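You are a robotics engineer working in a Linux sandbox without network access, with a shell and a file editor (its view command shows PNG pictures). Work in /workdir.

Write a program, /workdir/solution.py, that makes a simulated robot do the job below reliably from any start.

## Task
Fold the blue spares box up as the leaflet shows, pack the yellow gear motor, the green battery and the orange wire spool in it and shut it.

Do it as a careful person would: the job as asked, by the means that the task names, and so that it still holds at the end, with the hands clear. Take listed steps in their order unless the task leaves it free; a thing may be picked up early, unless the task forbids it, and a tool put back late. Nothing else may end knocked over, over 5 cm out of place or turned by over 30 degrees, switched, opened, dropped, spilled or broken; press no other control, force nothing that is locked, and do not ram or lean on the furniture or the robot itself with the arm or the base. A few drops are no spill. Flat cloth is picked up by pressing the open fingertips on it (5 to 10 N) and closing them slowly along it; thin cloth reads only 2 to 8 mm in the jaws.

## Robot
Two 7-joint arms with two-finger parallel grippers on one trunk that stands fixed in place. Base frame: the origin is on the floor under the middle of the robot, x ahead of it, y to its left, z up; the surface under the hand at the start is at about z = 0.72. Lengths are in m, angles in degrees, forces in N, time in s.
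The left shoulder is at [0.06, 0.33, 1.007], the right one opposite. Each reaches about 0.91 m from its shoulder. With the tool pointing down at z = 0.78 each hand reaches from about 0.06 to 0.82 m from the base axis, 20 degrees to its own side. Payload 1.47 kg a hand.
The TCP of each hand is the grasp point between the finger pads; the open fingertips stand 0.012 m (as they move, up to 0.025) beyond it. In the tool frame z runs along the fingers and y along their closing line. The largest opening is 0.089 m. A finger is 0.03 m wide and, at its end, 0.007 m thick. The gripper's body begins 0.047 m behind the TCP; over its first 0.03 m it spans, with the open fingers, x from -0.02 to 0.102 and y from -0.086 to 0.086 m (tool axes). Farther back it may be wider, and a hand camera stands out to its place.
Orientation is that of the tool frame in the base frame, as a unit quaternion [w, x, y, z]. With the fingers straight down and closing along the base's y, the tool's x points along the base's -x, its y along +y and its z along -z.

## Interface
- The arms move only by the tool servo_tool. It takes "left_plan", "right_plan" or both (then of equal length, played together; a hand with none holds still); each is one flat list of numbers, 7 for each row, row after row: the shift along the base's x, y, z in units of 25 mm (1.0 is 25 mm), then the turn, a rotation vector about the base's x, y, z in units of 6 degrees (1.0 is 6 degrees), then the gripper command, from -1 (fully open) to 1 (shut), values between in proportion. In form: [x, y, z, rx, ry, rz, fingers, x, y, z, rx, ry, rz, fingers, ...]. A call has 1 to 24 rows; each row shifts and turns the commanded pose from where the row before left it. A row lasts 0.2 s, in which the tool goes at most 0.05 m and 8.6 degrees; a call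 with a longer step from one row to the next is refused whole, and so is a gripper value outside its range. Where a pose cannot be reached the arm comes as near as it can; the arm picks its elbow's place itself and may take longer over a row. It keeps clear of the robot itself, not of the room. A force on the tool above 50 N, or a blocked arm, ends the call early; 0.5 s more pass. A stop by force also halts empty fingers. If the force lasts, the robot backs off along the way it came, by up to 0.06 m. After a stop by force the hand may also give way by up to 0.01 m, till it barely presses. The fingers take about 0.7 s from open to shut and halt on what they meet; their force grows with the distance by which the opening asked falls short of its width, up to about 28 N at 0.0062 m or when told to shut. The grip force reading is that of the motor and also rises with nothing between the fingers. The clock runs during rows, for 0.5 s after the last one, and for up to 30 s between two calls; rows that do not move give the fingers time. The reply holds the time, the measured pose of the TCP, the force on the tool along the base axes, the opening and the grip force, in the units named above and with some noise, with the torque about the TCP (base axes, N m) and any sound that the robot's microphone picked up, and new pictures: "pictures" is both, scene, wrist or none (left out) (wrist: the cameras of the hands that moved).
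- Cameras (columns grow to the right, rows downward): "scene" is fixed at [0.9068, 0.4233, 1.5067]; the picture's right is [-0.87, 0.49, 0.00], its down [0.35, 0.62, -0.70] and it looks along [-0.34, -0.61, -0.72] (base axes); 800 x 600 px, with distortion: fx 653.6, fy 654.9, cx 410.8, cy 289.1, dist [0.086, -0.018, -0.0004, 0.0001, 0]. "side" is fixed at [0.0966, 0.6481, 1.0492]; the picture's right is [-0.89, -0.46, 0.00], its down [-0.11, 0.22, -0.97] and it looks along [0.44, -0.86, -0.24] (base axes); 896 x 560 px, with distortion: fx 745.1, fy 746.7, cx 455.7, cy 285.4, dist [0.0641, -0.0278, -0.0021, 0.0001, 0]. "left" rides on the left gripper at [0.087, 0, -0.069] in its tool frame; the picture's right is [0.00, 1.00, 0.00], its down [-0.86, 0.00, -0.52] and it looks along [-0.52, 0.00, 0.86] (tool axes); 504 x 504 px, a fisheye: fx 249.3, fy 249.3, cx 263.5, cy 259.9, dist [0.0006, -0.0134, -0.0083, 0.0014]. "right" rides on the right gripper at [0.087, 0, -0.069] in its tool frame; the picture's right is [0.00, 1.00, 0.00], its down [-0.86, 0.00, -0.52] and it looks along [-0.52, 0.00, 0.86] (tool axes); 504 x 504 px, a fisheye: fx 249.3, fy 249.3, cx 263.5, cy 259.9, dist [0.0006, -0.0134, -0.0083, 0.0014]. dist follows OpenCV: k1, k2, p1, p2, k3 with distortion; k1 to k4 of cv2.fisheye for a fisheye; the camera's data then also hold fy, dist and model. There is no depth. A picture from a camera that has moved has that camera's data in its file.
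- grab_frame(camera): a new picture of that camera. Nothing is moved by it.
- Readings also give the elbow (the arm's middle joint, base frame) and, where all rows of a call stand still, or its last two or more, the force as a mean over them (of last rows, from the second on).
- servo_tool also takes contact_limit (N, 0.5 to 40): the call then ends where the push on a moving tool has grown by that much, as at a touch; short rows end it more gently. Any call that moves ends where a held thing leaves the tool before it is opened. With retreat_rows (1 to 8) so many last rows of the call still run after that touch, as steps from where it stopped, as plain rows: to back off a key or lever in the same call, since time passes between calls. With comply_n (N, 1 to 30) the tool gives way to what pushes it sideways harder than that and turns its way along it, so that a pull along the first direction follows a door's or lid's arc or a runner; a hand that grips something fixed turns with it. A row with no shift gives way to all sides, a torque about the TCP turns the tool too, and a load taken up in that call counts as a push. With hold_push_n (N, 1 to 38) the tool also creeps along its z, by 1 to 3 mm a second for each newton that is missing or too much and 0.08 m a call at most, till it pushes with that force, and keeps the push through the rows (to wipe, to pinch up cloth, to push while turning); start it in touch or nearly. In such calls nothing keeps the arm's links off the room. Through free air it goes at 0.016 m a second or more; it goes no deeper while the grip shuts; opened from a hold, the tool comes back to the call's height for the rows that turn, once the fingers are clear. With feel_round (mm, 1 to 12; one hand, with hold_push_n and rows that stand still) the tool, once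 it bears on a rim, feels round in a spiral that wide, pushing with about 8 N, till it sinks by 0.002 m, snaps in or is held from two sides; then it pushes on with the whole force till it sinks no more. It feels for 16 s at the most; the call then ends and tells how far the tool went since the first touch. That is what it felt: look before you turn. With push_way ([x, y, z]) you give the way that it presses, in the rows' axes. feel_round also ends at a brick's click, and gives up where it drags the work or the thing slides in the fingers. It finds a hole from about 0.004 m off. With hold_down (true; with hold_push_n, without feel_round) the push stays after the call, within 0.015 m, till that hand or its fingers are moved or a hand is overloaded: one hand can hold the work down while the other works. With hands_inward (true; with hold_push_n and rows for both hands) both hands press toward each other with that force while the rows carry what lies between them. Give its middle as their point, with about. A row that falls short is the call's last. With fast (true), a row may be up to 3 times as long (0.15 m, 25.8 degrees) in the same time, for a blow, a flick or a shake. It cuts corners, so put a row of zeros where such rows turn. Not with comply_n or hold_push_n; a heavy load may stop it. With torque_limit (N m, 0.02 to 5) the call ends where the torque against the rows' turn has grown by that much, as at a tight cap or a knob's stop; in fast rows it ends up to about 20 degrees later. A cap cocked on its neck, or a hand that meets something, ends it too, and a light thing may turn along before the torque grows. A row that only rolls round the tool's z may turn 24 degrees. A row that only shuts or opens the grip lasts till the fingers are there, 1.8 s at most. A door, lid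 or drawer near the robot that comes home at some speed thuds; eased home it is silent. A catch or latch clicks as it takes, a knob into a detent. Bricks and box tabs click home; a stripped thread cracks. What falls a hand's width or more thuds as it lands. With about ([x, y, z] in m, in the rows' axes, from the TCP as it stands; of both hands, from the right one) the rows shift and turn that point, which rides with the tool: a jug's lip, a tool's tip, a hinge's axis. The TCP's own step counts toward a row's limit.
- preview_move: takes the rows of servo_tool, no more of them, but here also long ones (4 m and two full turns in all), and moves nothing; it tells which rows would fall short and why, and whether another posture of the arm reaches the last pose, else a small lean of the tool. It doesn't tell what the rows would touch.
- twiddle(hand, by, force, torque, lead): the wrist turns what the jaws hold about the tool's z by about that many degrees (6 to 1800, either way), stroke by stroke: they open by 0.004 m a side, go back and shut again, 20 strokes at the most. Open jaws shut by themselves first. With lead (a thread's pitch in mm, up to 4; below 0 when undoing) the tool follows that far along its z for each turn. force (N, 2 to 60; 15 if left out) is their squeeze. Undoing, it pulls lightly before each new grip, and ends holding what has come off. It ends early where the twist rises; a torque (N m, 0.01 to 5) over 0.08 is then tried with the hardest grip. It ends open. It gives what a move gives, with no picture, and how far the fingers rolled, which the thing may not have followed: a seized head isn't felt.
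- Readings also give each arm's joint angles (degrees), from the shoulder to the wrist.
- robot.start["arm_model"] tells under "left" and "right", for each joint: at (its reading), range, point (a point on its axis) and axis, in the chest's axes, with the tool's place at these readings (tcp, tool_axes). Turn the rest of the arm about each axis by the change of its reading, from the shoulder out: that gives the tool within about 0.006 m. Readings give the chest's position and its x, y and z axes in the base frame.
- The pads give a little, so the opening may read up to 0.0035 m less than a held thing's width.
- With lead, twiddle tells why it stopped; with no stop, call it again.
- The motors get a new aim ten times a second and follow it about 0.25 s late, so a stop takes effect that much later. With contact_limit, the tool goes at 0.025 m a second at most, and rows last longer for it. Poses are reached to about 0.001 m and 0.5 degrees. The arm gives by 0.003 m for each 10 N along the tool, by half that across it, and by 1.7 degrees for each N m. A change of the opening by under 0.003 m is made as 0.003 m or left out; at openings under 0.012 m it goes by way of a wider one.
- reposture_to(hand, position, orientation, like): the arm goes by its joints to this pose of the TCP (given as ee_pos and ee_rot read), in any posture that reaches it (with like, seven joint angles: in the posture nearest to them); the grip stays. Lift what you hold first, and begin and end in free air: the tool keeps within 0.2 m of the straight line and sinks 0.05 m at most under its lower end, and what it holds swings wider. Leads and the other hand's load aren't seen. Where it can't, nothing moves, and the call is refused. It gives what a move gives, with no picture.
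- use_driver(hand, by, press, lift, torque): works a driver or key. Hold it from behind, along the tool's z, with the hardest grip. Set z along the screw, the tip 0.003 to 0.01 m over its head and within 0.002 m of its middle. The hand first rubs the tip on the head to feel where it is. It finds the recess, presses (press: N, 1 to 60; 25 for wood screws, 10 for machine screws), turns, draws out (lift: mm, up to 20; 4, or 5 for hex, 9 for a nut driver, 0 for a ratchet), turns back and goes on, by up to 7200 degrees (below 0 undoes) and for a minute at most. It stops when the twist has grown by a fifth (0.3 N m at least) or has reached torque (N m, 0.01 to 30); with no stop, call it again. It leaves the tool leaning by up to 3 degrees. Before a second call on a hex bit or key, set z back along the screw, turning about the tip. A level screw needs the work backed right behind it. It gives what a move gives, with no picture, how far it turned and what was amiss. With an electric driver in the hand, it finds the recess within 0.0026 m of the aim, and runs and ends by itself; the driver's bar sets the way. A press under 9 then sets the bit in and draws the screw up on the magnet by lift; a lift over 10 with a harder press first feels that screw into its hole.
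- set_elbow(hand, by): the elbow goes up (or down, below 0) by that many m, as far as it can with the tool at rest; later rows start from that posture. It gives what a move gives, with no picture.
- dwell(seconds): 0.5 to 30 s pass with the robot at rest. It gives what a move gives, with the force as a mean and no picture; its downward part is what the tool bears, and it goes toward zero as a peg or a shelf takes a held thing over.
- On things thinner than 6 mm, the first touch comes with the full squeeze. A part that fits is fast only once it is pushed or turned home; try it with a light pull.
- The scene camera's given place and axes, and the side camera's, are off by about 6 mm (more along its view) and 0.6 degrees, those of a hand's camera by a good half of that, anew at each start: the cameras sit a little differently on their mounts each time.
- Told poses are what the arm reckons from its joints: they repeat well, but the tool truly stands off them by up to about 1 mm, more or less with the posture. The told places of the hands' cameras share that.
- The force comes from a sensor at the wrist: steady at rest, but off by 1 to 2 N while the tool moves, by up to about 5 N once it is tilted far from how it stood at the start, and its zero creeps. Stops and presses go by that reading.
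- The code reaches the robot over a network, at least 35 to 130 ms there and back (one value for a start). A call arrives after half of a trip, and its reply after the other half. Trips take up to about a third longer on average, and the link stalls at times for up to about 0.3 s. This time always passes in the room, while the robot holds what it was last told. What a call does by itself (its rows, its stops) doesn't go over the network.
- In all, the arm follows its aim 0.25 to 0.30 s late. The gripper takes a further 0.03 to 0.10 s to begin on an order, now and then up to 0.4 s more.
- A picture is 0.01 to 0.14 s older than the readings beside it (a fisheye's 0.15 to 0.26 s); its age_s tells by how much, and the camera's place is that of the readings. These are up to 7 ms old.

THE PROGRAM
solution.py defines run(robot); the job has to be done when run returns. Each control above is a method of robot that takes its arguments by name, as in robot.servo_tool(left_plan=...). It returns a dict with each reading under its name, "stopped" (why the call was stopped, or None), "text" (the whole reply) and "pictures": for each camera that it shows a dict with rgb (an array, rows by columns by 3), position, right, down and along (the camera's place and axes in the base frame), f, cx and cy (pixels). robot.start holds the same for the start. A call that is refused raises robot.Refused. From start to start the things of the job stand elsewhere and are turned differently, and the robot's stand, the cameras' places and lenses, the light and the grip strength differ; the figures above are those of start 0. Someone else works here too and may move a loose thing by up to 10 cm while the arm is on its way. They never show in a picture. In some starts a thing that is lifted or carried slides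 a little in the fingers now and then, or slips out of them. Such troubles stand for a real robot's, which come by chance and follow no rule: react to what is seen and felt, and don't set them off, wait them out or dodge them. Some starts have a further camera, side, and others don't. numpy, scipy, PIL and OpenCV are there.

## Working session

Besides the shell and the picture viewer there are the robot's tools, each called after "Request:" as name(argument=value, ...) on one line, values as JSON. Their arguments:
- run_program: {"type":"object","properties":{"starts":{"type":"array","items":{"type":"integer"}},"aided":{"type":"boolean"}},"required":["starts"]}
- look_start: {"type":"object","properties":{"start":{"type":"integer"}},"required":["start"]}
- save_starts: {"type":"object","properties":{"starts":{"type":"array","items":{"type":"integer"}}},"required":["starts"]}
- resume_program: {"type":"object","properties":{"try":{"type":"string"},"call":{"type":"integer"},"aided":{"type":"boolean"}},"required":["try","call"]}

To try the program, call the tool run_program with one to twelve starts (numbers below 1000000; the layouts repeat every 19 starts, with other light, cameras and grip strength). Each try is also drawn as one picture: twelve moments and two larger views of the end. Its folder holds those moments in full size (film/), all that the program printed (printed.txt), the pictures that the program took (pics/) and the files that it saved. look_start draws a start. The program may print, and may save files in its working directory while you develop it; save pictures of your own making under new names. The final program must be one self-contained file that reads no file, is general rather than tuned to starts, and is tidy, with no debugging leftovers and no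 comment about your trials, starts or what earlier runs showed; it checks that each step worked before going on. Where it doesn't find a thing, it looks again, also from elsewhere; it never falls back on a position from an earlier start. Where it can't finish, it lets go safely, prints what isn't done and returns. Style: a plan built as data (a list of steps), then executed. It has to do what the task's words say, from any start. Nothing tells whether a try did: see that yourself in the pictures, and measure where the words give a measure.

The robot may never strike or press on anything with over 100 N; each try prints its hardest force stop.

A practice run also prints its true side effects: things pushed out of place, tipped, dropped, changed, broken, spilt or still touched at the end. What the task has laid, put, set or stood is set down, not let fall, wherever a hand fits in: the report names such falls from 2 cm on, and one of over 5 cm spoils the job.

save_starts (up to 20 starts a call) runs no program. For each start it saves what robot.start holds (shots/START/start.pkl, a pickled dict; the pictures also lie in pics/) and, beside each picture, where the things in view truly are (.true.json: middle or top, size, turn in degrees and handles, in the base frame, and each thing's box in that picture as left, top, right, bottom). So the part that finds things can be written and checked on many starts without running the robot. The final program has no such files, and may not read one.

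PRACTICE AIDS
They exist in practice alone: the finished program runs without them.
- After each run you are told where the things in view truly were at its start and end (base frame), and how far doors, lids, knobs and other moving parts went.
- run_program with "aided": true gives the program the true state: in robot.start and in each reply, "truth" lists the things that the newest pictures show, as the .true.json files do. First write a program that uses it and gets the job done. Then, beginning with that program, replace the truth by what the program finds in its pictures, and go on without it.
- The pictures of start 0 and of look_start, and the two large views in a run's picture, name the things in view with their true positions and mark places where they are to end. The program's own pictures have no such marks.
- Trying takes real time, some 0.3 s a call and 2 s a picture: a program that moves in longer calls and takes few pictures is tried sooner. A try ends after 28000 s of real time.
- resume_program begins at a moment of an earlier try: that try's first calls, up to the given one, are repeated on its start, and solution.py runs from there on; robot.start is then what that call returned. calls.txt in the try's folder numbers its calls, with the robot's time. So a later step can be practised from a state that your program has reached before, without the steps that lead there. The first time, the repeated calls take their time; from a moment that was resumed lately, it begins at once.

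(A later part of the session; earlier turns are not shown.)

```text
truly, at the end (base frame, m): blue spares box middle [0.537, 0.08, 0.721], turned 20.0 degrees; yellow gear motor middle [0.61, -0.225, 0.735], turned -180.0 degrees; blue spares box inside top [0.536, 0.082, 0.723], turned 20.0 degrees; green battery middle [0.524, -0.224, 0.733], turned 90.0 degrees; orange wire spool middle [0.437, -0.224, 0.738], turned 90.0 degrees; picking tray middle [0.522, -0.224, 0.724], turned 90.0 degrees; blue spares box inner wall middle [0.567, -0.002, 0.78], turned to 17.0 degrees (shut 90.0, open 0.0); blue spares box left front ear middle [0.502, 0.005, 0.745], turned to 89.1 degrees (shut 90.0, open 0.0); blue spares box wall top middle [0.568, -0.003, 0.756], turned to 27.5 degrees (shut 90.0, open 0.0); blue spares box lid flap middle [0.457, 0.298, 0.722], turned to -0.0 degrees (shut 90.0, open 0.0); blue spares box left side middle [0.458, 0.052, 0.742], turned to 83.5 degrees (shut 90.0, open 0.0); blue spares box front wall middle [0.563, 0.01, 0.737], turned to 49.8 degrees (shut 90.0, open 0.0); blue spares box lid middle [0.482, 0.23, 0.722], turned to -0.1 degrees (shut 90.0, open 0.0); blue spares box right lid wing middle [0.568, 0.264, 0.722], turned to 0.0 degrees (shut 90.0, open 0.0); blue spares box right front ear middle [0.613, 0.042, 0.745], turned to 81.4 degrees (shut 90.0, open 0.0); blue spares box left back ear middle [0.461, 0.11, 0.744], turned to 99.6 degrees (shut 90.0, open 0.0)
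truly, parts that move: blue spares box right back ear turns from 90 (shut) to 0 (open) degrees: 0 at the start, -67.5 to 167.2 on the way, 98.7 at the end; blue spares box right side turns from 90 (shut) to 0 (open) degrees: 0 at the start, 0 to 157.2 on the way, 83.4 at the end; blue spares box right lid wing turns from 90 (shut) to 0 (open) degrees: 0 at the start, 0 to 0 on the way, 0 at the end; blue spares box back wall turns from 90 (shut) to 0 (open) degrees: -0 at the start, -0.2 to 0.6 on the way, 0.1 at the end; blue spares box right front ear turns from 90 (shut) to 0 (open) degrees: -0 at the start, -67.6 to 99.4 on the way, 81.4 at the end; blue spares box lid turns from 90 (shut) to 0 (open) degrees: -0 at the start, -0.4 to 0.2 on the way, -0.1 at the end; blue spares box front wall turns from 90 (shut) to 0 (open) degrees: -0 at the start, -0.1 to 91.8 on the way, 49.8 at the end; blue spares box wall top turns from 90 (shut) to 0 (open) degrees: -0 at the start, -0 to 57 on the way, 27.5 at the end
roll the front wall over and lock it: the right arm was stopped: stopped in row 19 (right hand): the force on the tool passed its limit at 55 N (the readings are from after the stop); the commanded pose is now the measured one
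roll the front wall over and lock it: the edge of the flap was not felt
roll the front wall over and lock it: the edge of the flap was not felt
roll the front wall over and lock it: the edge of the flap was not felt
Stopped because the edge of the flap was not felt. Not done: roll the front wall over and lock it; fold the back wall up; lay the lid back; fold the right wing; fold the left wing; fold the tuck; stand the back wall up again; pack the yellow gear motor; pack the green battery; pack the orange wire spool; shut the lid

start 6: the program ran to its end; ended at 1369 s after 810 calls; force stops 0; side effects: none; picture: runs/055_start6/film.png
truly, at the start (base frame, m): blue spares box middle [0.527, 0.143, 0.721], turned -60.0 degrees; yellow gear motor middle [0.677, -0.087, 0.735], turned -113.0 degrees; blue spares box inside top [0.528, 0.144, 0.723], turned -60.0 degrees; green battery middle [0.642, -0.166, 0.733], turned 157.0 degrees; orange wire spool middle [0.609, -0.246, 0.738], turned 157.0 degrees; blue spares box left back ear middle [0.546, 0.272, 0.721], turned to 0.0 degrees (shut 90.0, open 0.0); blue spares box back wall middle [0.598, 0.184, 0.721], turned to -0.0 degrees (shut 90.0, open 0.0); blue spares box left side middle [0.476, 0.231, 0.721], turned to 0.0 degrees (shut 90.0, open 0.0); blue spares box left lid wing middle [0.621, 0.303, 0.721], turned to 0.0 degrees (shut 90.0, open 0.0); blue spares box lid middle [0.665, 0.223, 0.721], turned to -0.0 degrees (shut 90.0, open 0.0); blue spares box left front ear middle [0.403, 0.189, 0.721], turned to -0.0 degrees (shut 90.0, open 0.0); blue spares box right back ear middle [0.649, 0.095, 0.721], turned to 0.0 degrees (shut 90.0, open 0.0); blue spares box lid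 flap middle [0.727, 0.259, 0.721], turned to 0.0 degrees (shut 90.0, open 0.0); blue spares box front wall middle [0.456, 0.101, 0.721], turned to -0.0 degrees (shut 90.0, open 0.0); blue spares box right lid wing middle [0.713, 0.144, 0.721], turned to 0.0 degrees (shut 90.0, open 0.0); blue spares box right side middle [0.578, 0.054, 0.721], turned to 0.0 degrees (shut 90.0, open 0.0)
truly, at the end (base frame, m): blue spares box middle [0.499, 0.01, 0.721], turned 2.0 degrees; yellow gear motor middle [0.451, 0.012, 0.734], turned -180.0 degrees; blue spares box inside top [0.499, 0.012, 0.723], turned 2.0 degrees; green battery middle [0.551, 0.014, 0.732], turned 92.0 degrees; orange wire spool middle [0.609, -0.246, 0.738], turned 157.0 degrees; blue spares box wall top middle [0.501, -0.048, 0.763], turned to 81.4 degrees (shut 90.0, open 0.0); blue spares box left front ear middle [0.445, -0.05, 0.742], turned to 89.5 degrees (shut 90.0, open 0.0); blue spares box inner wall middle [0.501, -0.045, 0.743], turned to 97.5 degrees (shut 90.0, open 0.0); blue spares box front wall middle [0.501, -0.052, 0.742], turned to 89.3 degrees (shut 90.0, open 0.0); blue spares box left side middle [0.418, 0.008, 0.742], turned to 90.1 degrees (shut 90.0, open 0.0); blue spares box right front ear middle [0.557, -0.047, 0.742], turned to 89.5 degrees (shut 90.0, open 0.0); blue spares box left lid wing middle [0.419, 0.126, 0.804], turned to 91.7 degrees (shut 90.0, open 0.0); blue spares box left back ear middle [0.439, 0.064, 0.742], turned to 95.6 degrees (shut 90.0, open 0.0); blue spares box lid flap middle [0.494, 0.167, 0.851], turned to 63.1 degrees (shut 90.0, open 0.0); blue spares box lid middle [0.495, 0.138, 0.793], turned to 9.3 degrees (shut 90.0, open 0.0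); blue spares box right side middle [0.581, 0.013, 0.742], turned to 90.1 degrees (shut 90.0, open 0.0)
truly, parts that move: blue spares box left back ear turns from 90 (shut) to 0 (open) degrees: 0 at the start, -42.3 to 166.8 on the way, 95.6 at the end; blue spares box back wall turns from 90 (shut) to 0 (open) degrees: -0 at the start, -0 to 88.4 on the way, 41.6 at the end; blue spares box left side turns from 90 (shut) to 0 (open) degrees: 0 at the start, 0 to 149.9 on the way, 90.1 at the end; blue spares box left lid wing turns from 90 (shut) to 0 (open) degrees: 0 at the start, 0 to 155 on the way, 91.7 at the end; blue spares box lid turns from 90 (shut) to 0 (open) degrees: -0 at the start, -0.6 to 25.7 on the way, 9.3 at the end; blue spares box left front ear turns from 90 (shut) to 0 (open) degrees: -0 at the start, -42.4 to 149 on the way, 89.5 at the end; blue spares box right back ear turns from 90 (shut) to 0 (open) degrees: 0 at the start, -36.6 to 166.4 on the way, 91.7 at the end; blue spares box lid flap turns from 90 (shut) to 0 (open) degrees: 0 at the start, 0 to 108.4 on the way, 63.1 at the end
fold the right side: the fingers slipped off the edge of the flap
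fold the back wall up: the fingers slipped off the edge of the flap
fold the right wing: the fingers slipped off the edge of the flap
pack the orange wire spool: the orange wire spool is not where it was
pack the orange wire spool: the orange wire spool is not where it was
pack the orange wire spool: the orange wire spool is not where it was
pack the orange wire spool: the orange wire spool is not where it was
Stopped because the orange wire spool is not where it was. Not done: pack the orange wire spool; shut the lid

start 7: the program ran to its end; ended at 1454 s after 818 calls; force stops 0; side effects: none; picture: runs/055_start7/film.png
truly, at the start (base frame, m): blue spares box middle [0.462, 0.052, 0.721], turned 26.0 degrees; yellow gear motor middle [0.567, -0.24, 0.735], turned 160.0 degrees; blue spares box inside top [0.461, 0.054, 0.723], turned 26.0 degrees; green battery middle [0.487, -0.209, 0.733], turned 70.0 degrees; orange wire spool middle [0.405, -0.18, 0.738], turned 70.0 degrees; picking tray middle [0.485, -0.209, 0.724], turned 70.0 degrees; blue spares box back wall middle [0.426, 0.127, 0.721], turned to -0.0 degrees (shut 90.0, open 0.0); blue spares box right back ear middle [0.518, 0.17, 0.721], turned to 0.0 degrees (shut 90.0, open 0.0); blue spares box lid middle [0.393, 0.196, 0.721], turned to -0.0 degrees (shut 90.0, open 0.0); blue spares box right side middle [0.554, 0.097, 0.721], turned to 0.0 degrees (shut 90.0, open 0.0); blue spares box right lid wing middle [0.474, 0.238, 0.721], turned to 0.0 degrees (shut 90.0, open 0.0); blue spares box left back ear middle [0.335, 0.082, 0.721], turned to 0.0 degrees (shut 90.0, open 0.0); blue spares box left lid wing middle [0.309, 0.158, 0.721], turned to 0.0 degrees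 (shut 90.0, open 0.0); blue spares box left side middle [0.37, 0.008, 0.721], turned to 0.0 degrees (shut 90.0, open 0.0); blue spares box lid flap middle [0.361, 0.261, 0.721], turned to 0.0 degrees (shut 90.0, open 0.0); blue spares box front wall middle [0.497, -0.022, 0.721], turned to -0.0 degrees (shut 90.0, open 0.0)
truly, at the end (base frame, m): blue spares box middle [0.56, -0.02, 0.721], turned 14.0 degrees; yellow gear motor middle [0.514, -0.03, 0.734], turned -168.0 degrees; blue spares box inside top [0.56, -0.018, 0.723], turned 14.0 degrees; green battery middle [0.61, -0.005, 0.732], turned 103.0 degrees; orange wire spool middle [0.405, -0.18, 0.738], turned 70.0 degrees; blue spares box wall top middle [0.574, -0.077, 0.763], turned to 82.9 degrees (shut 90.0, open 0.0); blue spares box inner wall middle [0.573, -0.073, 0.743], turned to 96.0 degrees (shut 90.0, open 0.0); blue spares box front wall middle [0.575, -0.08, 0.742], turned to 89.3 degrees (shut 90.0, open 0.0); blue spares box right front ear middle [0.628, -0.063, 0.742], turned to 89.5 degrees (shut 90.0, open 0.0); blue spares box left front ear middle [0.52, -0.09, 0.742], turned to 89.5 degrees (shut 90.0, open 0.0); blue spares box right side middle [0.639, -0.001, 0.742], turned to 90.2 degrees (shut 90.0, open 0.0); blue spares box left side middle [0.481, -0.039, 0.742], turned to 90.1 degrees (shut 90.0, open 0.0); blue spares box right back ear middle [0.603, 0.049, 0.742], turned to 93.0 degrees (shut 90.0, open 0.0); blue spares box right lid wing middle [0.605, 0.118, 0.8], turned to 92.4 degrees (shut 90.0, open 0.0); blue spares box left back ear middle [0.491, 0.02, 0.742], turned to 97.5 degrees (shut 90.0, open 0.0); blue spares box lid flap middle [0.521, 0.141, 0.844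], turned to 63.3 degrees (shut 90.0, open 0.0)
truly, parts that move: blue spares box back wall turns from 90 (shut) to 0 (open) degrees: -0 at the start, -0.1 to 88.9 on the way, 38 at the end; blue spares box right back ear turns from 90 (shut) to 0 (open) degrees: 0 at the start, -51.8 to 167.8 on the way, 93 at the end; blue spares box lid turns from 90 (shut) to 0 (open) degrees: -0 at the start, -0.1 to 25.7 on the way, 8.7 at the end; blue spares box right side turns from 90 (shut) to 0 (open) degrees: 0 at the start, 0 to 152.6 on the way, 90.2 at the end; blue spares box right lid wing turns from 90 (shut) to 0 (open) degrees: 0 at the start, 0 to 156.3 on the way, 92.4 at the end; blue spares box left back ear turns from 90 (shut) to 0 (open) degrees: 0 at the start, -34.4 to 165.2 on the way, 97.5 at the end; blue spares box left lid wing turns from 90 (shut) to 0 (open) degrees: 0 at the start, 0 to 155.8 on the way, 92.3 at the end; blue spares box left side turns from 90 (shut) to 0 (open) degrees: 0 at the start, 0 to 148 on the way, 90.1 at the end
fold the left side: the left side stands at 18 degrees
pack the orange wire spool: the orange wire spool is not where it was
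pack the orange wire spool: the orange wire spool is not where it was
pack the orange wire spool: the orange wire spool is not where it was
pack the orange wire spool: the orange wire spool is not where it was
Stopped because the orange wire spool is not where it was. Not done: pack the orange wire spool; shut the lid

start 9: the program ran to its end; ended at 1474 s after 812 calls; force stops 0; side effects: none; picture: runs/055_start9/film.png
truly, at the start (base frame, m): blue spares box middle [0.434, 0.119, 0.721], turned 156.0 degrees; yellow gear motor middle [0.473, -0.215, 0.735], turned -52.0 degrees; blue spares box inside top [0.433, 0.118, 0.723], turned 156.0 degrees; green battery middle [0.525, -0.283, 0.733], turned -142.0 degrees; orange wire spool middle [0.578, -0.352, 0.738], turned -142.0 degrees; blue spares box left back ear middle [0.493, 0.003, 0.721], turned to 0.0 degrees (shut 90.0, open 0.0); blue spares box back wall middle [0.4, 0.044, 0.721], turned to -0.0 degrees (shut 90.0, open 0.0); blue spares box left side middle [0.527, 0.077, 0.721], turned to 0.0 degrees (shut 90.0, open 0.0); blue spares box left lid wing middle [0.45, -0.066, 0.721], turned to 0.0 degrees (shut 90.0, open 0.0); blue spares box lid middle [0.368, -0.026, 0.721], turned to -0.0 degrees (shut 90.0, open 0.0); blue spares box left front ear middle [0.561, 0.153, 0.721], turned to -0.0 degrees (shut 90.0, open 0.0); blue spares box front wall middle [0.468, 0.194, 0.721], turned to -0.0 degrees (shut 90.0, open 0.0); blue spares box right back ear middle [0.307, 0.087, 0.721], turned to 0.0 degrees (shut 90.0, open 0.0); blue spares box lid flap middle [0.338, -0.092, 0.721], turned to 0.0 degrees (shut 90.0, open 0.0); blue spares box right side middle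 [0.341, 0.162, 0.721], turned to 0.0 degrees (shut 90.0, open 0.0); blue spares box right lid wing middle [0.283, 0.01, 0.721], turned to 0.0 degrees (shut 90.0, open 0.0)
truly, at the end (base frame, m): blue spares box middle [0.446, 0.193, 0.721], turned -156.0 degrees; yellow gear motor middle [0.491, 0.211, 0.734], turned -157.0 degrees; blue spares box inside top [0.447, 0.192, 0.723], turned -156.0 degrees; green battery middle [0.405, 0.173, 0.732], turned 114.0 degrees; orange wire spool middle [0.444, 0.189, 0.737], turned -152.0 degrees; picking tray middle [0.526, -0.285, 0.724], turned -142.0 degrees; blue spares box wall top middle [0.422, 0.247, 0.763], turned to 82.1 degrees (shut 90.0, open 0.0); blue spares box left front ear middle [0.472, 0.269, 0.741], turned to 89.5 degrees (shut 90.0, open 0.0); blue spares box front wall middle [0.42, 0.25, 0.742], turned to 89.3 degrees (shut 90.0, open 0.0); blue spares box inner wall middle [0.423, 0.243, 0.743], turned to 97.0 degrees (shut 90.0, open 0.0); blue spares box right back ear middle [0.417, 0.117, 0.742], turned to 90.7 degrees (shut 90.0, open 0.0); blue spares box lid flap middle [0.425, 0.239, 0.74], turned to 83.3 degrees (shut 90.0, open 0.0); blue spares box back wall middle [0.471, 0.136, 0.742], turned to 87.3 degrees (shut 90.0, open 0.0); blue spares box right front ear middle [0.371, 0.224, 0.742], turned to 89.5 degrees (shut 90.0, open 0.0); blue spares box left side middle [0.52, 0.227, 0.742], turned to 91.5 degrees (shut 90.0, open 0.0); blue spares box left lid wing middle [0.517, 0.22, 0.744], turned to 94.0 degrees (shut 90.0, open 0.0)
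truly, parts that move: blue spares box left back ear turns from 90 (shut) to 0 (open) degrees: 0 at the start, -68.2 to 165.5 on the way, 91.1 at the end; blue spares box back wall turns from 90 (shut) to 0 (open) degrees: -0 at the start, -0.3 to 90.9 on the way, 87.3 at the end; blue spares box left side turns from 90 (shut) to 0 (open) degrees: 0 at the start, 0 to 157.5 on the way, 91.5 at the end; blue spares box left lid wing turns from 90 (shut) to 0 (open) degrees: 0 at the start, 0 to 158.4 on the way, 94 at the end; blue spares box lid turns from 90 (shut) to 0 (open) degrees: -0 at the start, -0.1 to 96.1 on the way, 96.1 at the end; blue spares box left front ear turns from 90 (shut) to 0 (open) degrees: -0 at the start, -68.3 to 152.3 on the way, 89.5 at the end; blue spares box front wall turns from 90 (shut) to 0 (open) degrees: -0 at the start, -0 to 91.3 on the way, 89.3 at the end; blue spares box right back ear turns from 90 (shut) to 0 (open) degrees: 0 at the start, -37.5 to 168.3 on the way, 90.7 at the end
pack the orange wire spool: the right arm was stopped: stopped in row 21 (right hand): the held thing left the tool; the commanded pose is now the measured one
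pack the orange wire spool: the right arm was stopped: stopped in row 5 (right hand): the held thing left the tool; the commanded pose is now the measured one
shut the lid: the tuck does not go in

start 10: the program ran to its end; ended at 703 s after 408 calls; force stops 0; side effects: none; picture: runs/055_start10/film.png
truly, at the start (base frame, m): blue spares box middle [0.562, 0.166, 0.721], turned 47.0 degrees; yellow gear motor middle [0.546, -0.257, 0.735], turned 84.0 degrees; blue spares box inside top [0.561, 0.167, 0.723], turned 47.0 degrees; green battery middle [0.556, -0.171, 0.733], turned -6.0 degrees; orange wire spool middle [0.565, -0.085, 0.738], turned -6.0 degrees; blue spares box back wall middle [0.502, 0.222, 0.721], turned to -0.0 degrees (shut 90.0, open 0.0); blue spares box lid middle [0.445, 0.274, 0.721], turned to -0.0 degrees (shut 90.0, open 0.0); blue spares box left back ear middle [0.433, 0.147, 0.721], turned to 0.0 degrees (shut 90.0, open 0.0); blue spares box left lid wing middle [0.381, 0.208, 0.721], turned to 0.0 degrees (shut 90.0, open 0.0); blue spares box right back ear middle [0.571, 0.296, 0.721], turned to 0.0 degrees (shut 90.0, open 0.0); blue spares box left side middle [0.493, 0.091, 0.721], turned to 0.0 degrees (shut 90.0, open 0.0); blue spares box right lid wing middle [0.506, 0.344, 0.721], turned to 0.0 degrees (shut 90.0, open 0.0); blue spares box lid flap middle [0.392, 0.323, 0.721], turned to 0.0 degrees (shut 90.0, open 0.0); blue spares box right side middle [0.632, 0.241, 0.721], turned to 0.0 degrees (shut 90.0, open 0.0); picking tray middle [0.556, -0.169, 0.724], turned -6.0 degrees; blue spares box front wall middle [0.623, 0.111, 0.721], turned to -0.0 degrees (shut 90.0, open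 0.0)
truly, at the end (base frame, m): blue spares box middle [0.454, 0.131, 0.722], turned 4.0 degrees; yellow gear motor middle [0.546, -0.257, 0.735], turned 84.0 degrees; blue spares box inside top [0.453, 0.133, 0.723], turned 4.0 degrees; green battery middle [0.556, -0.171, 0.733], turned -6.0 degrees; orange wire spool middle [0.565, -0.085, 0.738], turned -6.0 degrees; blue spares box wall top middle [0.459, 0.045, 0.757], turned to 56.3 degrees (shut 90.0, open 0.0); blue spares box inner wall middle [0.458, 0.063, 0.77], turned to 43.0 degrees (shut 90.0, open 0.0); picking tray middle [0.556, -0.169, 0.724], turned -6.0 degrees; blue spares box front wall middle [0.458, 0.056, 0.738], turned to 51.1 degrees (shut 90.0, open 0.0); blue spares box left front ear middle [0.401, 0.068, 0.743], turned to 87.1 degrees (shut 90.0, open 0.0); blue spares box lid flap middle [0.438, 0.362, 0.722], turned to -0.0 degrees (shut 90.0, open 0.0); blue spares box right front ear middle [0.513, 0.075, 0.742], turned to 86.8 degrees (shut 90.0, open 0.0); blue spares box left side middle [0.371, 0.125, 0.742], turned to 87.4 degrees (shut 90.0, open 0.0); blue spares box lid middle [0.443, 0.29, 0.722], turned to -0.1 degrees (shut 90.0, open 0.0); blue spares box right side middle [0.535, 0.136, 0.742], turned to 89.8 degrees (shut 90.0, open 0.0); blue spares box left lid wing middle [0.351, 0.286, 0.722], turned to 0.1 degrees (shut 90.0, open 0.0)
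truly, parts that move: blue spares box back wall turns from 90 (shut) to 0 (open) degrees: -0 at the start, -0.1 to 0.4 on the way, 0 at the end; blue spares box lid turns from 90 (shut) to 0 (open) degrees: -0 at the start, -0.4 to 0.1 on the way, -0.1 at the end; blue spares box left back ear turns from 90 (shut) to 0 (open) degrees: 0 at the start, -31.2 to 167.1 on the way, 98.3 at the end; blue spares box left lid wing turns from 90 (shut) to 0 (open) degrees: 0 at the start, 0 to 0.1 on the way, 0.1 at the end; blue spares box right back ear turns from 90 (shut) to 0 (open) degrees: 0 at the start, -70.5 to 168.6 on the way, 99.5 at the end; blue spares box left side turns from 90 (shut) to 0 (open) degrees: 0 at the start, 0 to 147.2 on the way, 87.4 at the end; blue spares box right lid wing turns from 90 (shut) to 0 (open) degrees: 0 at the start, 0 to 0.1 on the way, 0.1 at the end; blue spares box lid flap turns from 90 (shut) to 0 (open) degrees: 0 at the start, 0 to 0 on the way, -0 at the end
roll the front wall over and lock it: the inner wall does not go home
roll the front wall over and lock it: the edge of the flap was not felt
roll the front wall over and lock it: reposture_to was refused: it found no way there; nothing moved
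roll the front wall over and lock it: reposture_to was refused: it found no way there; nothing moved
Stopped because reposture_to was refused: it found no way there; nothing moved. Not done: roll the front wall over and lock it; fold the back wall up; lay the lid back; fold the right wing; fold the left wing; fold the tuck; stand the back wall up again; pack the yellow gear motor; pack the green battery; pack the orange wire spool; shut the lid

start 13: the program ran to its end; ended at 1120 s after 655 calls; force stops 0; side effects: none; picture: runs/055_start13/film.png
truly, at the start (base frame, m): blue spares box middle [0.499, 0.235, 0.721], turned -60.0 degrees; yellow gear motor middle [0.489, -0.038, 0.735], turned -111.0 degrees; blue spares box inside top [0.501, 0.236, 0.723], turned -60.0 degrees; green battery middle [0.457, -0.118, 0.733], turned 159.0 degrees; orange wire spool middle [0.426, -0.199, 0.738], turned 159.0 degrees; blue spares box left side middle [0.448, 0.323, 0.721], turned to 0.0 degrees (shut 90.0, open 0.0); blue spares box left back ear middle [0.518, 0.364, 0.721], turned to 0.0 degrees (shut 90.0, open 0.0); blue spares box back wall middle [0.57, 0.277, 0.721], turned to -0.0 degrees (shut 90.0, open 0.0); blue spares box left front ear middle [0.375, 0.281, 0.721], turned to -0.0 degrees (shut 90.0, open 0.0); blue spares box left lid wing middle [0.592, 0.396, 0.721], turned to 0.0 degrees (shut 90.0, open 0.0); blue spares box front wall middle [0.428, 0.194, 0.721], turned to -0.0 degrees (shut 90.0, open 0.0); blue spares box lid middle [0.637, 0.316, 0.721], turned to -0.0 degrees (shut 90.0, open 0.0); picking tray middle [0.456, -0.12, 0.724], turned 159.0 degrees; blue spares box wall top middle [0.408,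 0.182, 0.721], turned to -0.0 degrees (shut 90.0, open 0.0); blue spares box inner wall middle [0.387, 0.17, 0.721], turned to 0.0 degrees (shut 90.0, open 0.0); blue spares box right side middle [0.551, 0.147, 0.721], turned to 0.0 degrees (shut 90.0, open 0.0)
truly, at the end (base frame, m): blue spares box middle [0.593, 0.079, 0.721], turned 2.0 degrees; yellow gear motor middle [0.489, -0.038, 0.735], turned -111.0 degrees; blue spares box inside top [0.593, 0.08, 0.723], turned 2.0 degrees; green battery middle [0.457, -0.118, 0.733], turned 159.0 degrees; orange wire spool middle [0.426, -0.199, 0.738], turned 159.0 degrees; picking tray middle [0.456, -0.12, 0.724], turned 159.0 degrees; blue spares box lid flap middle [0.587, 0.291, 0.776], turned to 65.9 degrees (shut 90.0, open 0.0); blue spares box left front ear middle [0.539, 0.019, 0.742], turned to 89.5 degrees (shut 90.0, open 0.0); blue spares box wall top middle [0.595, 0.02, 0.763], turned to 84.1 degrees (shut 90.0, open 0.0); blue spares box left lid wing middle [0.511, 0.231, 0.76], turned to 86.3 degrees (shut 90.0, open 0.0); blue spares box front wall middle [0.595, 0.017, 0.742], turned to 89.3 degrees (shut 90.0, open 0.0); blue spares box inner wall middle [0.595, 0.024, 0.743], turned to 94.8 degrees (shut 90.0, open 0.0); blue spares box left side middle [0.512, 0.076, 0.742], turned to 90.4 degrees (shut 90.0, open 0.0); blue spares box lid middle [0.589, 0.235, 0.745], turned to 5.1 degrees (shut 90.0, open 0.0); blue spares box right front ear middle [0.65, 0.022, 0.742], turned to 89.5 degrees (shut 90.0, open 0.0); blue spares box left back ear middle [0.533, 0.133, 0.742], turned to 96.4 degrees (shut 90.0, open 0.0)
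truly, parts that move: blue spares box left side turns from 90 (shut) to 0 (open) degrees: 0 at the start, 0 to 153.2 on the way, 90.4 at the end; blue spares box left back ear turns from 90 (shut) to 0 (open) degrees: 0 at the start, -54.4 to 165.1 on the way, 96.4 at the end; blue spares box back wall turns from 90 (shut) to 0 (open) degrees: -0 at the start, -0.2 to 90.1 on the way, 10.9 at the end; blue spares box left front ear turns from 90 (shut) to 0 (open) degrees: -0 at the start, -54.4 to 148.7 on the way, 89.5 at the end; blue spares box left lid wing turns from 90 (shut) to 0 (open) degrees: 0 at the start, 0 to 155.5 on the way, 86.3 at the end; blue spares box front wall turns from 90 (shut) to 0 (open) degrees: -0 at the start, -0 to 91 on the way, 89.3 at the end; blue spares box lid turns from 90 (shut) to 0 (open) degrees: -0 at the start, -0.9 to 26.4 on the way, 5.1 at the end; blue spares box wall top turns from 90 (shut) to 0 (open) degrees: -0 at the start, -0 to 98.4 on the way, 84.1 at the end
fold the back wall up: the fingers slipped off the edge of the flap
fold the tuck: the tuck stands at 78 degrees
fold the tuck: the right arm was stopped: stopped in row 4 (right hand): the arm was blocked (hand on something outside); the commanded pose is now the measured one
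fold the tuck: the right arm was stopped: stopped in row 4 (right hand): the arm was blocked (hand on something outside); the commanded pose is now the measured one
fold the tuck: the right arm was stopped: stopped in row 4 (right hand): the arm was blocked (hand on something outside); the commanded pose is now the measured one
Stopped because the right arm was stopped: stopped in row 4 (right hand): the arm was blocked (hand on something outside); the commanded pose is now the measured one. Not done: fold the tuck; stand the back wall up again; pack the yellow gear motor; pack the green battery; pack the orange wire spool; shut the lid

start 14: the program ran to its end; ended at 1583 s after 892 calls; force stops 0; side effects: none; picture: runs/055_start14/film.png
truly, at the start (base frame, m): blue spares box middle [0.511, 0.142, 0.721], turned -44.0 degrees; yellow gear motor middle [0.545, -0.076, 0.735], turned -58.0 degrees; blue spares box inside top [0.512, 0.143, 0.723], turned -44.0 degrees; green battery middle [0.589, -0.15, 0.733], turned -148.0 degrees; orange wire spool middle [0.634, -0.224, 0.738], turned -148.0 degrees; blue spares box left side middle [0.438, 0.213, 0.721], turned to 0.0 degrees (shut 90.0, open 0.0); blue spares box left front ear middle [0.379, 0.153, 0.721], turned to -0.0 degrees (shut 90.0, open 0.0); blue spares box left back ear middle [0.495, 0.271, 0.721], turned to 0.0 degrees (shut 90.0, open 0.0); blue spares box front wall middle [0.454, 0.083, 0.721], turned to -0.0 degrees (shut 90.0, open 0.0); blue spares box wall top middle [0.437, 0.066, 0.721], turned to -0.0 degrees (shut 90.0, open 0.0); picking tray middle [0.59, -0.152, 0.724], turned -148.0 degrees; blue spares box inner wall middle [0.421, 0.049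, 0.721], turned to 0.0 degrees (shut 90.0, open 0.0); blue spares box back wall middle [0.568, 0.201, 0.721], turned to -0.0 degrees (shut 90.0, open 0.0); blue spares box left lid wing middle [0.558, 0.322, 0.721], turned to 0.0 degrees (shut 90.0, open 0.0); blue spares box right side middle [0.584, 0.071, 0.721], turned to 0.0 degrees (shut 90.0, open 0.0); blue spares box lid middle [0.622, 0.256, 0.721], turned to -0.0 degrees (shut 90.0, open 0.0)
truly, at the end (base frame, m): blue spares box middle [0.403, 0.179, 0.721], turned -178.0 degrees; yellow gear motor middle [0.453, 0.178, 0.734], turned 3.0 degrees; blue spares box inside top [0.403, 0.177, 0.723], turned -178.0 degrees; green battery middle [0.352, 0.173, 0.732], turned -88.0 degrees; orange wire spool middle [0.406, 0.177, 0.737], turned -109.0 degrees; blue spares box wall top middle [0.401, 0.238, 0.763], turned to 82.1 degrees (shut 90.0, open 0.0); blue spares box front wall middle [0.4, 0.241, 0.742], turned to 89.3 degrees (shut 90.0, open 0.0); blue spares box inner wall middle [0.401, 0.234, 0.743], turned to 96.9 degrees (shut 90.0, open 0.0); blue spares box right front ear middle [0.345, 0.235, 0.742], turned to 89.5 degrees (shut 90.0, open 0.0); blue spares box left front ear middle [0.456, 0.24, 0.742], turned to 89.5 degrees (shut 90.0, open 0.0); blue spares box lid flap middle [0.401, 0.229, 0.74], turned to 83.8 degrees (shut 90.0, open 0.0); picking tray middle [0.59, -0.152, 0.724], turned -148.0 degrees; blue spares box lid middle [0.403, 0.172, 0.759], turned to 95.7 degrees (shut 90.0, open 0.0); blue spares box right side middle [0.322, 0.176, 0.742], turned to 90.0 degrees (shut 90.0, open 0.0); blue spares box right lid wing middle [0.327, 0.171, 0.744], turned to 93.9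 degrees (shut 90.0, open 0.0); blue spares box left side middle [0.484, 0.183, 0.742], turned to 90.4 degrees (shut 90.0, open 0.0)
truly, parts that move: blue spares box left side turns from 90 (shut) to 0 (open) degrees: 0 at the start, 0 to 152.9 on the way, 90.4 at the end; blue spares box left front ear turns from 90 (shut) to 0 (open) degrees: -0 at the start, -53.4 to 151 on the way, 89.5 at the end; blue spares box left back ear turns from 90 (shut) to 0 (open) degrees: 0 at the start, -53.4 to 166 on the way, 93.1 at the end; blue spares box front wall turns from 90 (shut) to 0 (open) degrees: -0 at the start, -0.1 to 91 on the way, 89.3 at the end; blue spares box wall top turns from 90 (shut) to 0 (open) degrees: -0 at the start, -1.2 to 98.3 on the way, 82.1 at the end; blue spares box inner wall turns from 90 (shut) to 0 (open) degrees: 0 at the start, -0.8 to 106.1 on the way, 96.9 at the end; blue spares box back wall turns from 90 (shut) to 0 (open) degrees: -0 at the start, -0 to 90.9 on the way, 87.6 at the end; blue spares box left lid wing turns from 90 (shut) to 0 (open) degrees: 0 at the start, 0 to 158.9 on the way, 94 at the end
roll the front wall over and lock it: the fingers slipped off the edge of the flap
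fold the back wall up: the fingers slipped off the edge of the flap
pack the yellow gear motor: the part does not come to rest where it should
pack the orange wire spool: the orange wire spool is not where it was
pack the orange wire spool: the orange wire spool is not where it was

start 15: the program ran to its end; ended at 667 s after 396 calls; force stops 1, the hardest at 58 N; side effects: none; picture: runs/055_start15/film.png
truly, at the start (base frame, m): blue spares box middle [0.517, 0.193, 0.721], turned 99.0 degrees; yellow gear motor middle [0.497, -0.051, 0.735], turned -41.0 degrees; blue spares box inside top [0.515, 0.193, 0.723], turned 99.0 degrees; green battery middle [0.561, -0.109, 0.733], turned -131.0 degrees; orange wire spool middle [0.626, -0.166, 0.738], turned -131.0 degrees; blue spares box right side middle [0.502, 0.294, 0.721], turned to 0.0 degrees (shut 90.0, open 0.0); blue spares box right back ear middle [0.421, 0.282, 0.721], turned to 0.0 degrees (shut 90.0, open 0.0); blue spares box back wall middle [0.436, 0.181, 0.721], turned to -0.0 degrees (shut 90.0, open 0.0); picking tray middle [0.562, -0.11, 0.724], turned -131.0 degrees; blue spares box right front ear middle [0.585, 0.306, 0.721], turned to -0.0 degrees (shut 90.0, open 0.0); blue spares box front wall middle [0.598, 0.205, 0.721], turned to -0.0 degrees (shut 90.0, open 0.0); blue spares box right lid wing middle [0.343, 0.26, 0.721], turned to 0.0 degrees (shut 90.0, open 0.0); blue spares box lid middle [0.36, 0.17, 0.721], turned to -0.0 degrees (shut 90.0, open 0.0); blue spares box wall top middle [0.622, 0.209, 0.721], turned to 0.0 degrees (shut 90.0, open 0.0); blue spares box left side middle [0.532, 0.092, 0.721], turned to -0.0 degrees (shut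 90.0, open 0.0); blue spares box left back ear middle [0.452, 0.08, 0.721], turned to 0.0 degrees (shut 90.0, open 0.0)
truly, at the end (base frame, m): blue spares box middle [0.568, 0.123, 0.721], turned 39.0 degrees; yellow gear motor middle [0.497, -0.051, 0.735], turned -41.0 degrees; blue spares box inside top [0.566, 0.125, 0.723], turned 39.0 degrees; green battery middle [0.561, -0.109, 0.733], turned -131.0 degrees; orange wire spool middle [0.626, -0.166, 0.738], turned -131.0 degrees; picking tray middle [0.562, -0.11, 0.724], turned -131.0 degrees; blue spares box lid flap middle [0.42, 0.302, 0.722], turned to -0.0 degrees (shut 90.0, open 0.0); blue spares box left front ear middle [0.56, 0.042, 0.743], turned to 90.3 degrees (shut 90.0, open 0.0); blue spares box left side middle [0.504, 0.071, 0.742], turned to 87.0 degrees (shut 90.0, open 0.0); blue spares box right lid wing middle [0.536, 0.307, 0.722], turned to 0.0 degrees (shut 90.0, open 0.0); blue spares box inner wall middle [0.62, 0.06, 0.78], turned to 3.2 degrees (shut 90.0, open 0.0); blue spares box wall top middle [0.623, 0.056, 0.757], turned to 48.2 degrees (shut 90.0, open 0.0); blue spares box lid middle [0.466, 0.246, 0.722], turned to -0.1 degrees (shut 90.0, open 0.0); blue spares box left back ear middle [0.487, 0.128, 0.743], turned to 98.5 degrees (shut 90.0, open 0.0); blue spares box front wall middle [0.615, 0.066, 0.737], turned to 50.6 degrees (shut 90.0, open 0.0); blue spares box left lid wing middle [0.394, 0.19, 0.722], turned to 0.1 degrees (shut 90.0, open 0.0)
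truly, parts that move: blue spares box right side turns from 90 (shut) to 0 (open) degrees: 0 at the start, 0 to 154 on the way, 89.8 at the end; blue spares box right back ear turns from 90 (shut) to 0 (open) degrees: 0 at the start, -57.2 to 166.7 on the way, 98.3 at the end; blue spares box back wall turns from 90 (shut) to 0 (open) degrees: -0 at the start, -0.1 to 0.3 on the way, 0.1 at the end; blue spares box right front ear turns from 90 (shut) to 0 (open) degrees: -0 at the start, -57.2 to 150.7 on the way, 88.3 at the end; blue spares box front wall turns from 90 (shut) to 0 (open) degrees: -0 at the start, -0 to 91.3 on the way, 50.6 at the end; blue spares box right lid wing turns from 90 (shut) to 0 (open) degrees: 0 at the start, 0 to 0 on the way, 0 at the end; blue spares box lid turns from 90 (shut) to 0 (open) degrees: -0 at the start, -0.2 to -0 on the way, -0.1 at the end; blue spares box wall top turns from 90 (shut) to 0 (open) degrees: 0 at the start, 0 to 93 on the way, 48.2 at the end
roll the front wall over and lock it: the left arm was stopped: stopped in row 21 (left hand): the force on the tool passed its limit at 58 N (the readings are from after the stop); the commanded pose is now the measured one
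roll the front wall over and lock it: the edge of the flap was not felt
roll the front wall over and lock it: the edge of the flap was not felt
roll the front wall over and lock it: the box is not where it was
Stopped because the box is not where it was. Not done: roll the front wall over and lock it; fold the back wall up; lay the lid back; fold the right wing; fold the left wing; fold the tuck; stand the back wall up again; pack the yellow gear motor; pack the green battery; pack the orange wire spool; shut the lid

start 16: the program ran to its end; ended at 1486 s after 831 calls; force stops 1, the hardest at 50 N; side effects: none; picture: runs/055_start16/film.png
truly, at the start (base frame, m): blue spares box middle [0.495, 0.175, 0.721], turned 36.0 degrees; yellow gear motor middle [0.381, -0.097, 0.735], turned -18.0 degrees; blue spares box inside top [0.494, 0.176, 0.723], turned 36.0 degrees; green battery middle [0.462, -0.125, 0.733], turned -108.0 degrees; orange wire spool middle [0.545, -0.152, 0.738], turned -108.0 degrees; blue spares box back wall middle [0.447, 0.241, 0.721], turned to -0.0 degrees (shut 90.0, open 0.0); blue spares box right back ear middle [0.53, 0.3, 0.721], turned to 0.0 degrees (shut 90.0, open 0.0); blue spares box lid middle [0.402, 0.303, 0.721], turned to -0.0 degrees (shut 90.0, open 0.0); blue spares box right lid wing middle [0.475, 0.36, 0.721], turned to 0.0 degrees (shut 90.0, open 0.0); blue spares box right side middle [0.578, 0.235, 0.721], turned to 0.0 degrees (shut 90.0, open 0.0); blue spares box left back ear middle [0.365, 0.181, 0.721], turned to 0.0 degrees (shut 90.0, open 0.0); blue spares box left lid wing middle [0.326, 0.251, 0.721], turned to 0.0 degrees (shut 90.0, open 0.0); blue spares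 box lid flap middle [0.359, 0.362, 0.721], turned to 0.0 degrees (shut 90.0, open 0.0); blue spares box left side middle [0.413, 0.114, 0.721], turned to 0.0 degrees (shut 90.0, open 0.0); picking tray middle [0.464, -0.126, 0.724], turned -108.0 degrees; blue spares box front wall middle [0.544, 0.108, 0.721], turned to -0.0 degrees (shut 90.0, open 0.0)
truly, at the end (base frame, m): blue spares box middle [0.588, 0.169, 0.721], turned -159.0 degrees; yellow gear motor middle [0.637, 0.186, 0.734], turned 21.0 degrees; blue spares box inside top [0.589, 0.168, 0.723], turned -159.0 degrees; green battery middle [0.542, 0.151, 0.732], turned -69.0 degrees; orange wire spool middle [0.545, -0.152, 0.738], turned -108.0 degrees; blue spares box lid flap middle [0.644, 0.022, 0.851], turned to 63.4 degrees (shut 90.0, open 0.0); blue spares box right lid wing middle [0.559, 0.032, 0.804], turned to 92.8 degrees (shut 90.0, open 0.0); blue spares box lid middle [0.634, 0.05, 0.793], turned to 7.3 degrees (shut 90.0, open 0.0); blue spares box left lid wing middle [0.702, 0.086, 0.804], turned to 91.7 degrees (shut 90.0, open 0.0); blue spares box right back ear middle [0.554, 0.096, 0.742], turned to 94.2 degrees (shut 90.0, open 0.0); blue spares box right side middle [0.512, 0.14, 0.742], turned to 90.7 degrees (shut 90.0, open 0.0); blue spares box back wall middle [0.615, 0.097, 0.736], turned to 42.9 degrees (shut 90.0, open 0.0); blue spares box wall top middle [0.567, 0.224, 0.763], turned to 82.3 degrees (shut 90.0, open 0.0); blue spares box left back ear middle [0.662, 0.139, 0.742], turned to 99.3 degrees (shut 90.0, open 0.0); blue spares box right front ear middle [0.515, 0.204, 0.742], turned to 89.5 degrees (shut 90.0, open 0.0); blue spares box inner wall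 middle [0.569, 0.22, 0.743], turned to 96.6 degrees (shut 90.0, open 0.0)
truly, parts that move: blue spares box back wall turns from 90 (shut) to 0 (open) degrees: -0 at the start, -0.2 to 91 on the way, 42.9 at the end; blue spares box right back ear turns from 90 (shut) to 0 (open) degrees: 0 at the start, -70.4 to 167.7 on the way, 94.2 at the end; blue spares box lid turns from 90 (shut) to 0 (open) degrees: -0 at the start, -0.8 to 22.7 on the way, 7.3 at the end; blue spares box right lid wing turns from 90 (shut) to 0 (open) degrees: 0 at the start, 0 to 156.8 on the way, 92.8 at the end; blue spares box right side turns from 90 (shut) to 0 (open) degrees: 0 at the start, 0 to 158 on the way, 90.7 at the end; blue spares box left back ear turns from 90 (shut) to 0 (open) degrees: 0 at the start, -33.4 to 168.3 on the way, 99.3 at the end; blue spares box left lid wing turns from 90 (shut) to 0 (open) degrees: 0 at the start, 0 to 155.1 on the way, 91.7 at the end; blue spares box lid flap turns from 90 (shut) to 0 (open) degrees: 0 at the start, -1.2 to 109.2 on the way, 63.4 at the end
fold the right side: the left arm was stopped: stopped in row 9 (left hand): the force on the tool passed its limit at 50 N (the readings are from after the stop); the commanded pose is now the measured one
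fold the back wall up: the fingers slipped off the edge of the flap
fold the back wall up: the back wall stands at -1 degrees
pack the orange wire spool: the orange wire spool is not where it was
pack the orange wire spool: the orange wire spool is not where it was
pack the orange wire spool: the orange wire spool is not where it was
pack the orange wire spool: the orange wire spool is not where it was
Stopped because the orange wire spool is not where it was. Not done: pack the orange wire spool; shut the lid

start 17: the program ran to its end; ended at 831 s after 474 calls; force stops 1, the hardest at 50 N; side effects: none; picture: runs/055_start17/film.png
truly, at the start (base frame, m): blue spares box middle [0.452, 0.123, 0.721], turned 111.0 degrees; yellow gear motor middle [0.353, -0.284, 0.735], turned 70.0 degrees; blue spares box inside top [0.45, 0.122, 0.723], turned 111.0 degrees; green battery middle [0.385, -0.204, 0.733], turned -20.0 degrees; orange wire spool middle [0.415, -0.123, 0.738], turned -20.0 degrees; blue spares box back wall middle [0.375, 0.094, 0.721], turned to -0.0 degrees (shut 90.0, open 0.0); blue spares box front wall middle [0.529, 0.152, 0.721], turned to -0.0 degrees (shut 90.0, open 0.0); blue spares box left side middle [0.488, 0.027, 0.721], turned to 0.0 degrees (shut 90.0, open 0.0); blue spares box right side middle [0.416, 0.218, 0.721], turned to 0.0 degrees (shut 90.0, open 0.0); blue spares box wall top middle [0.551, 0.161, 0.721], turned to -0.0 degrees (shut 90.0, open 0.0); blue spares box left back ear middle [0.412, -0.001, 0.721], turned to 0.0 degrees (shut 90.0, open 0.0); blue spares box left front ear middle [0.567, 0.058, 0.721], turned to -0.0 degrees (shut 90.0, open 0.0); blue spares box right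 back ear middle [0.34, 0.189, 0.721], turned to 0.0 degrees (shut 90.0, open 0.0); blue spares box inner wall middle [0.573, 0.169, 0.721], turned to 0.0 degrees (shut 90.0, open 0.0); blue spares box right front ear middle [0.494, 0.248, 0.721], turned to -0.0 degrees (shut 90.0, open 0.0); blue spares box lid middle [0.303, 0.066, 0.721], turned to -0.0 degrees (shut 90.0, open 0.0)
truly, at the end (base frame, m): blue spares box middle [0.5, 0.207, 0.721], turned 38.0 degrees; yellow gear motor middle [0.353, -0.284, 0.735], turned 70.0 degrees; blue spares box inside top [0.499, 0.208, 0.723], turned 38.0 degrees; green battery middle [0.385, -0.204, 0.733], turned -20.0 degrees; orange wire spool middle [0.415, -0.123, 0.738], turned -20.0 degrees; picking tray middle [0.385, -0.202, 0.724], turned -20.0 degrees; blue spares box left front ear middle [0.491, 0.126, 0.743], turned to 88.5 degrees (shut 90.0, open 0.0); blue spares box inner wall middle [0.542, 0.153, 0.771], turned to 38.1 degrees (shut 90.0, open 0.0); blue spares box right lid wing middle [0.472, 0.391, 0.722], turned to 0.1 degrees (shut 90.0, open 0.0); blue spares box left side middle [0.435, 0.156, 0.742], turned to 87.2 degrees (shut 90.0, open 0.0); blue spares box lid flap middle [0.356, 0.389, 0.722], turned to -0.0 degrees (shut 90.0, open 0.0); blue spares box wall top middle [0.553, 0.139, 0.757], turned to 56.1 degrees (shut 90.0, open 0.0); box leaflet middle [0.725, -0.018, 0.853], turned -102.0 degrees; blue spares box front wall middle [0.546, 0.148, 0.738], turned to 51.3 degrees (shut 90.0, open 0.0); blue spares box lid middle [0.401, 0.332, 0.722], turned to -0.1 degrees (shut 90.0, open 0.0); blue spares box left back ear middle [0.419, 0.214, 0.743], turned to 96.1 degrees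 (shut 90.0, open 0.0)
truly, parts that move: blue spares box back wall turns from 90 (shut) to 0 (open) degrees: -0 at the start, -0.3 to 0.3 on the way, 0.1 at the end; blue spares box front wall turns from 90 (shut) to 0 (open) degrees: -0 at the start, -0.1 to 91 on the way, 51.3 at the end; blue spares box left side turns from 90 (shut) to 0 (open) degrees: 0 at the start, 0 to 146.5 on the way, 87.2 at the end; blue spares box right side turns from 90 (shut) to 0 (open) degrees: 0 at the start, 0 to 152.4 on the way, 90.2 at the end; blue spares box wall top turns from 90 (shut) to 0 (open) degrees: -0 at the start, -0 to 98.4 on the way, 56.1 at the end; blue spares box left back ear turns from 90 (shut) to 0 (open) degrees: 0 at the start, -27.9 to 164.3 on the way, 96.1 at the end; blue spares box left front ear turns from 90 (shut) to 0 (open) degrees: -0 at the start, -27.9 to 150.7 on the way, 88.5 at the end; blue spares box right back ear turns from 90 (shut) to 0 (open) degrees: 0 at the start, -51.8 to 166.2 on the way, 97.3 at the end
fold the left side: the right arm was stopped: stopped in row 9 (right hand): the force on the tool passed its limit at 50 N (the readings are from after the stop); the commanded pose is now the measured one
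roll the front wall over and lock it: the right arm was stopped: stopped in row 4 (right hand): the arm was blocked; the commanded pose is now the measured one
roll the front wall over and lock it: the edge of the flap was not felt
roll the front wall over and lock it: the edge of the flap was not felt
roll the front wall over and lock it: the edge of the flap was not felt
Stopped because the edge of the flap was not felt. Not done: roll the front wall over and lock it; fold the back wall up; lay the lid back; fold the right wing; fold the left wing; fold the tuck; stand the back wall up again; pack the yellow gear motor; pack the green battery; pack the orange wire spool; shut the lid
```

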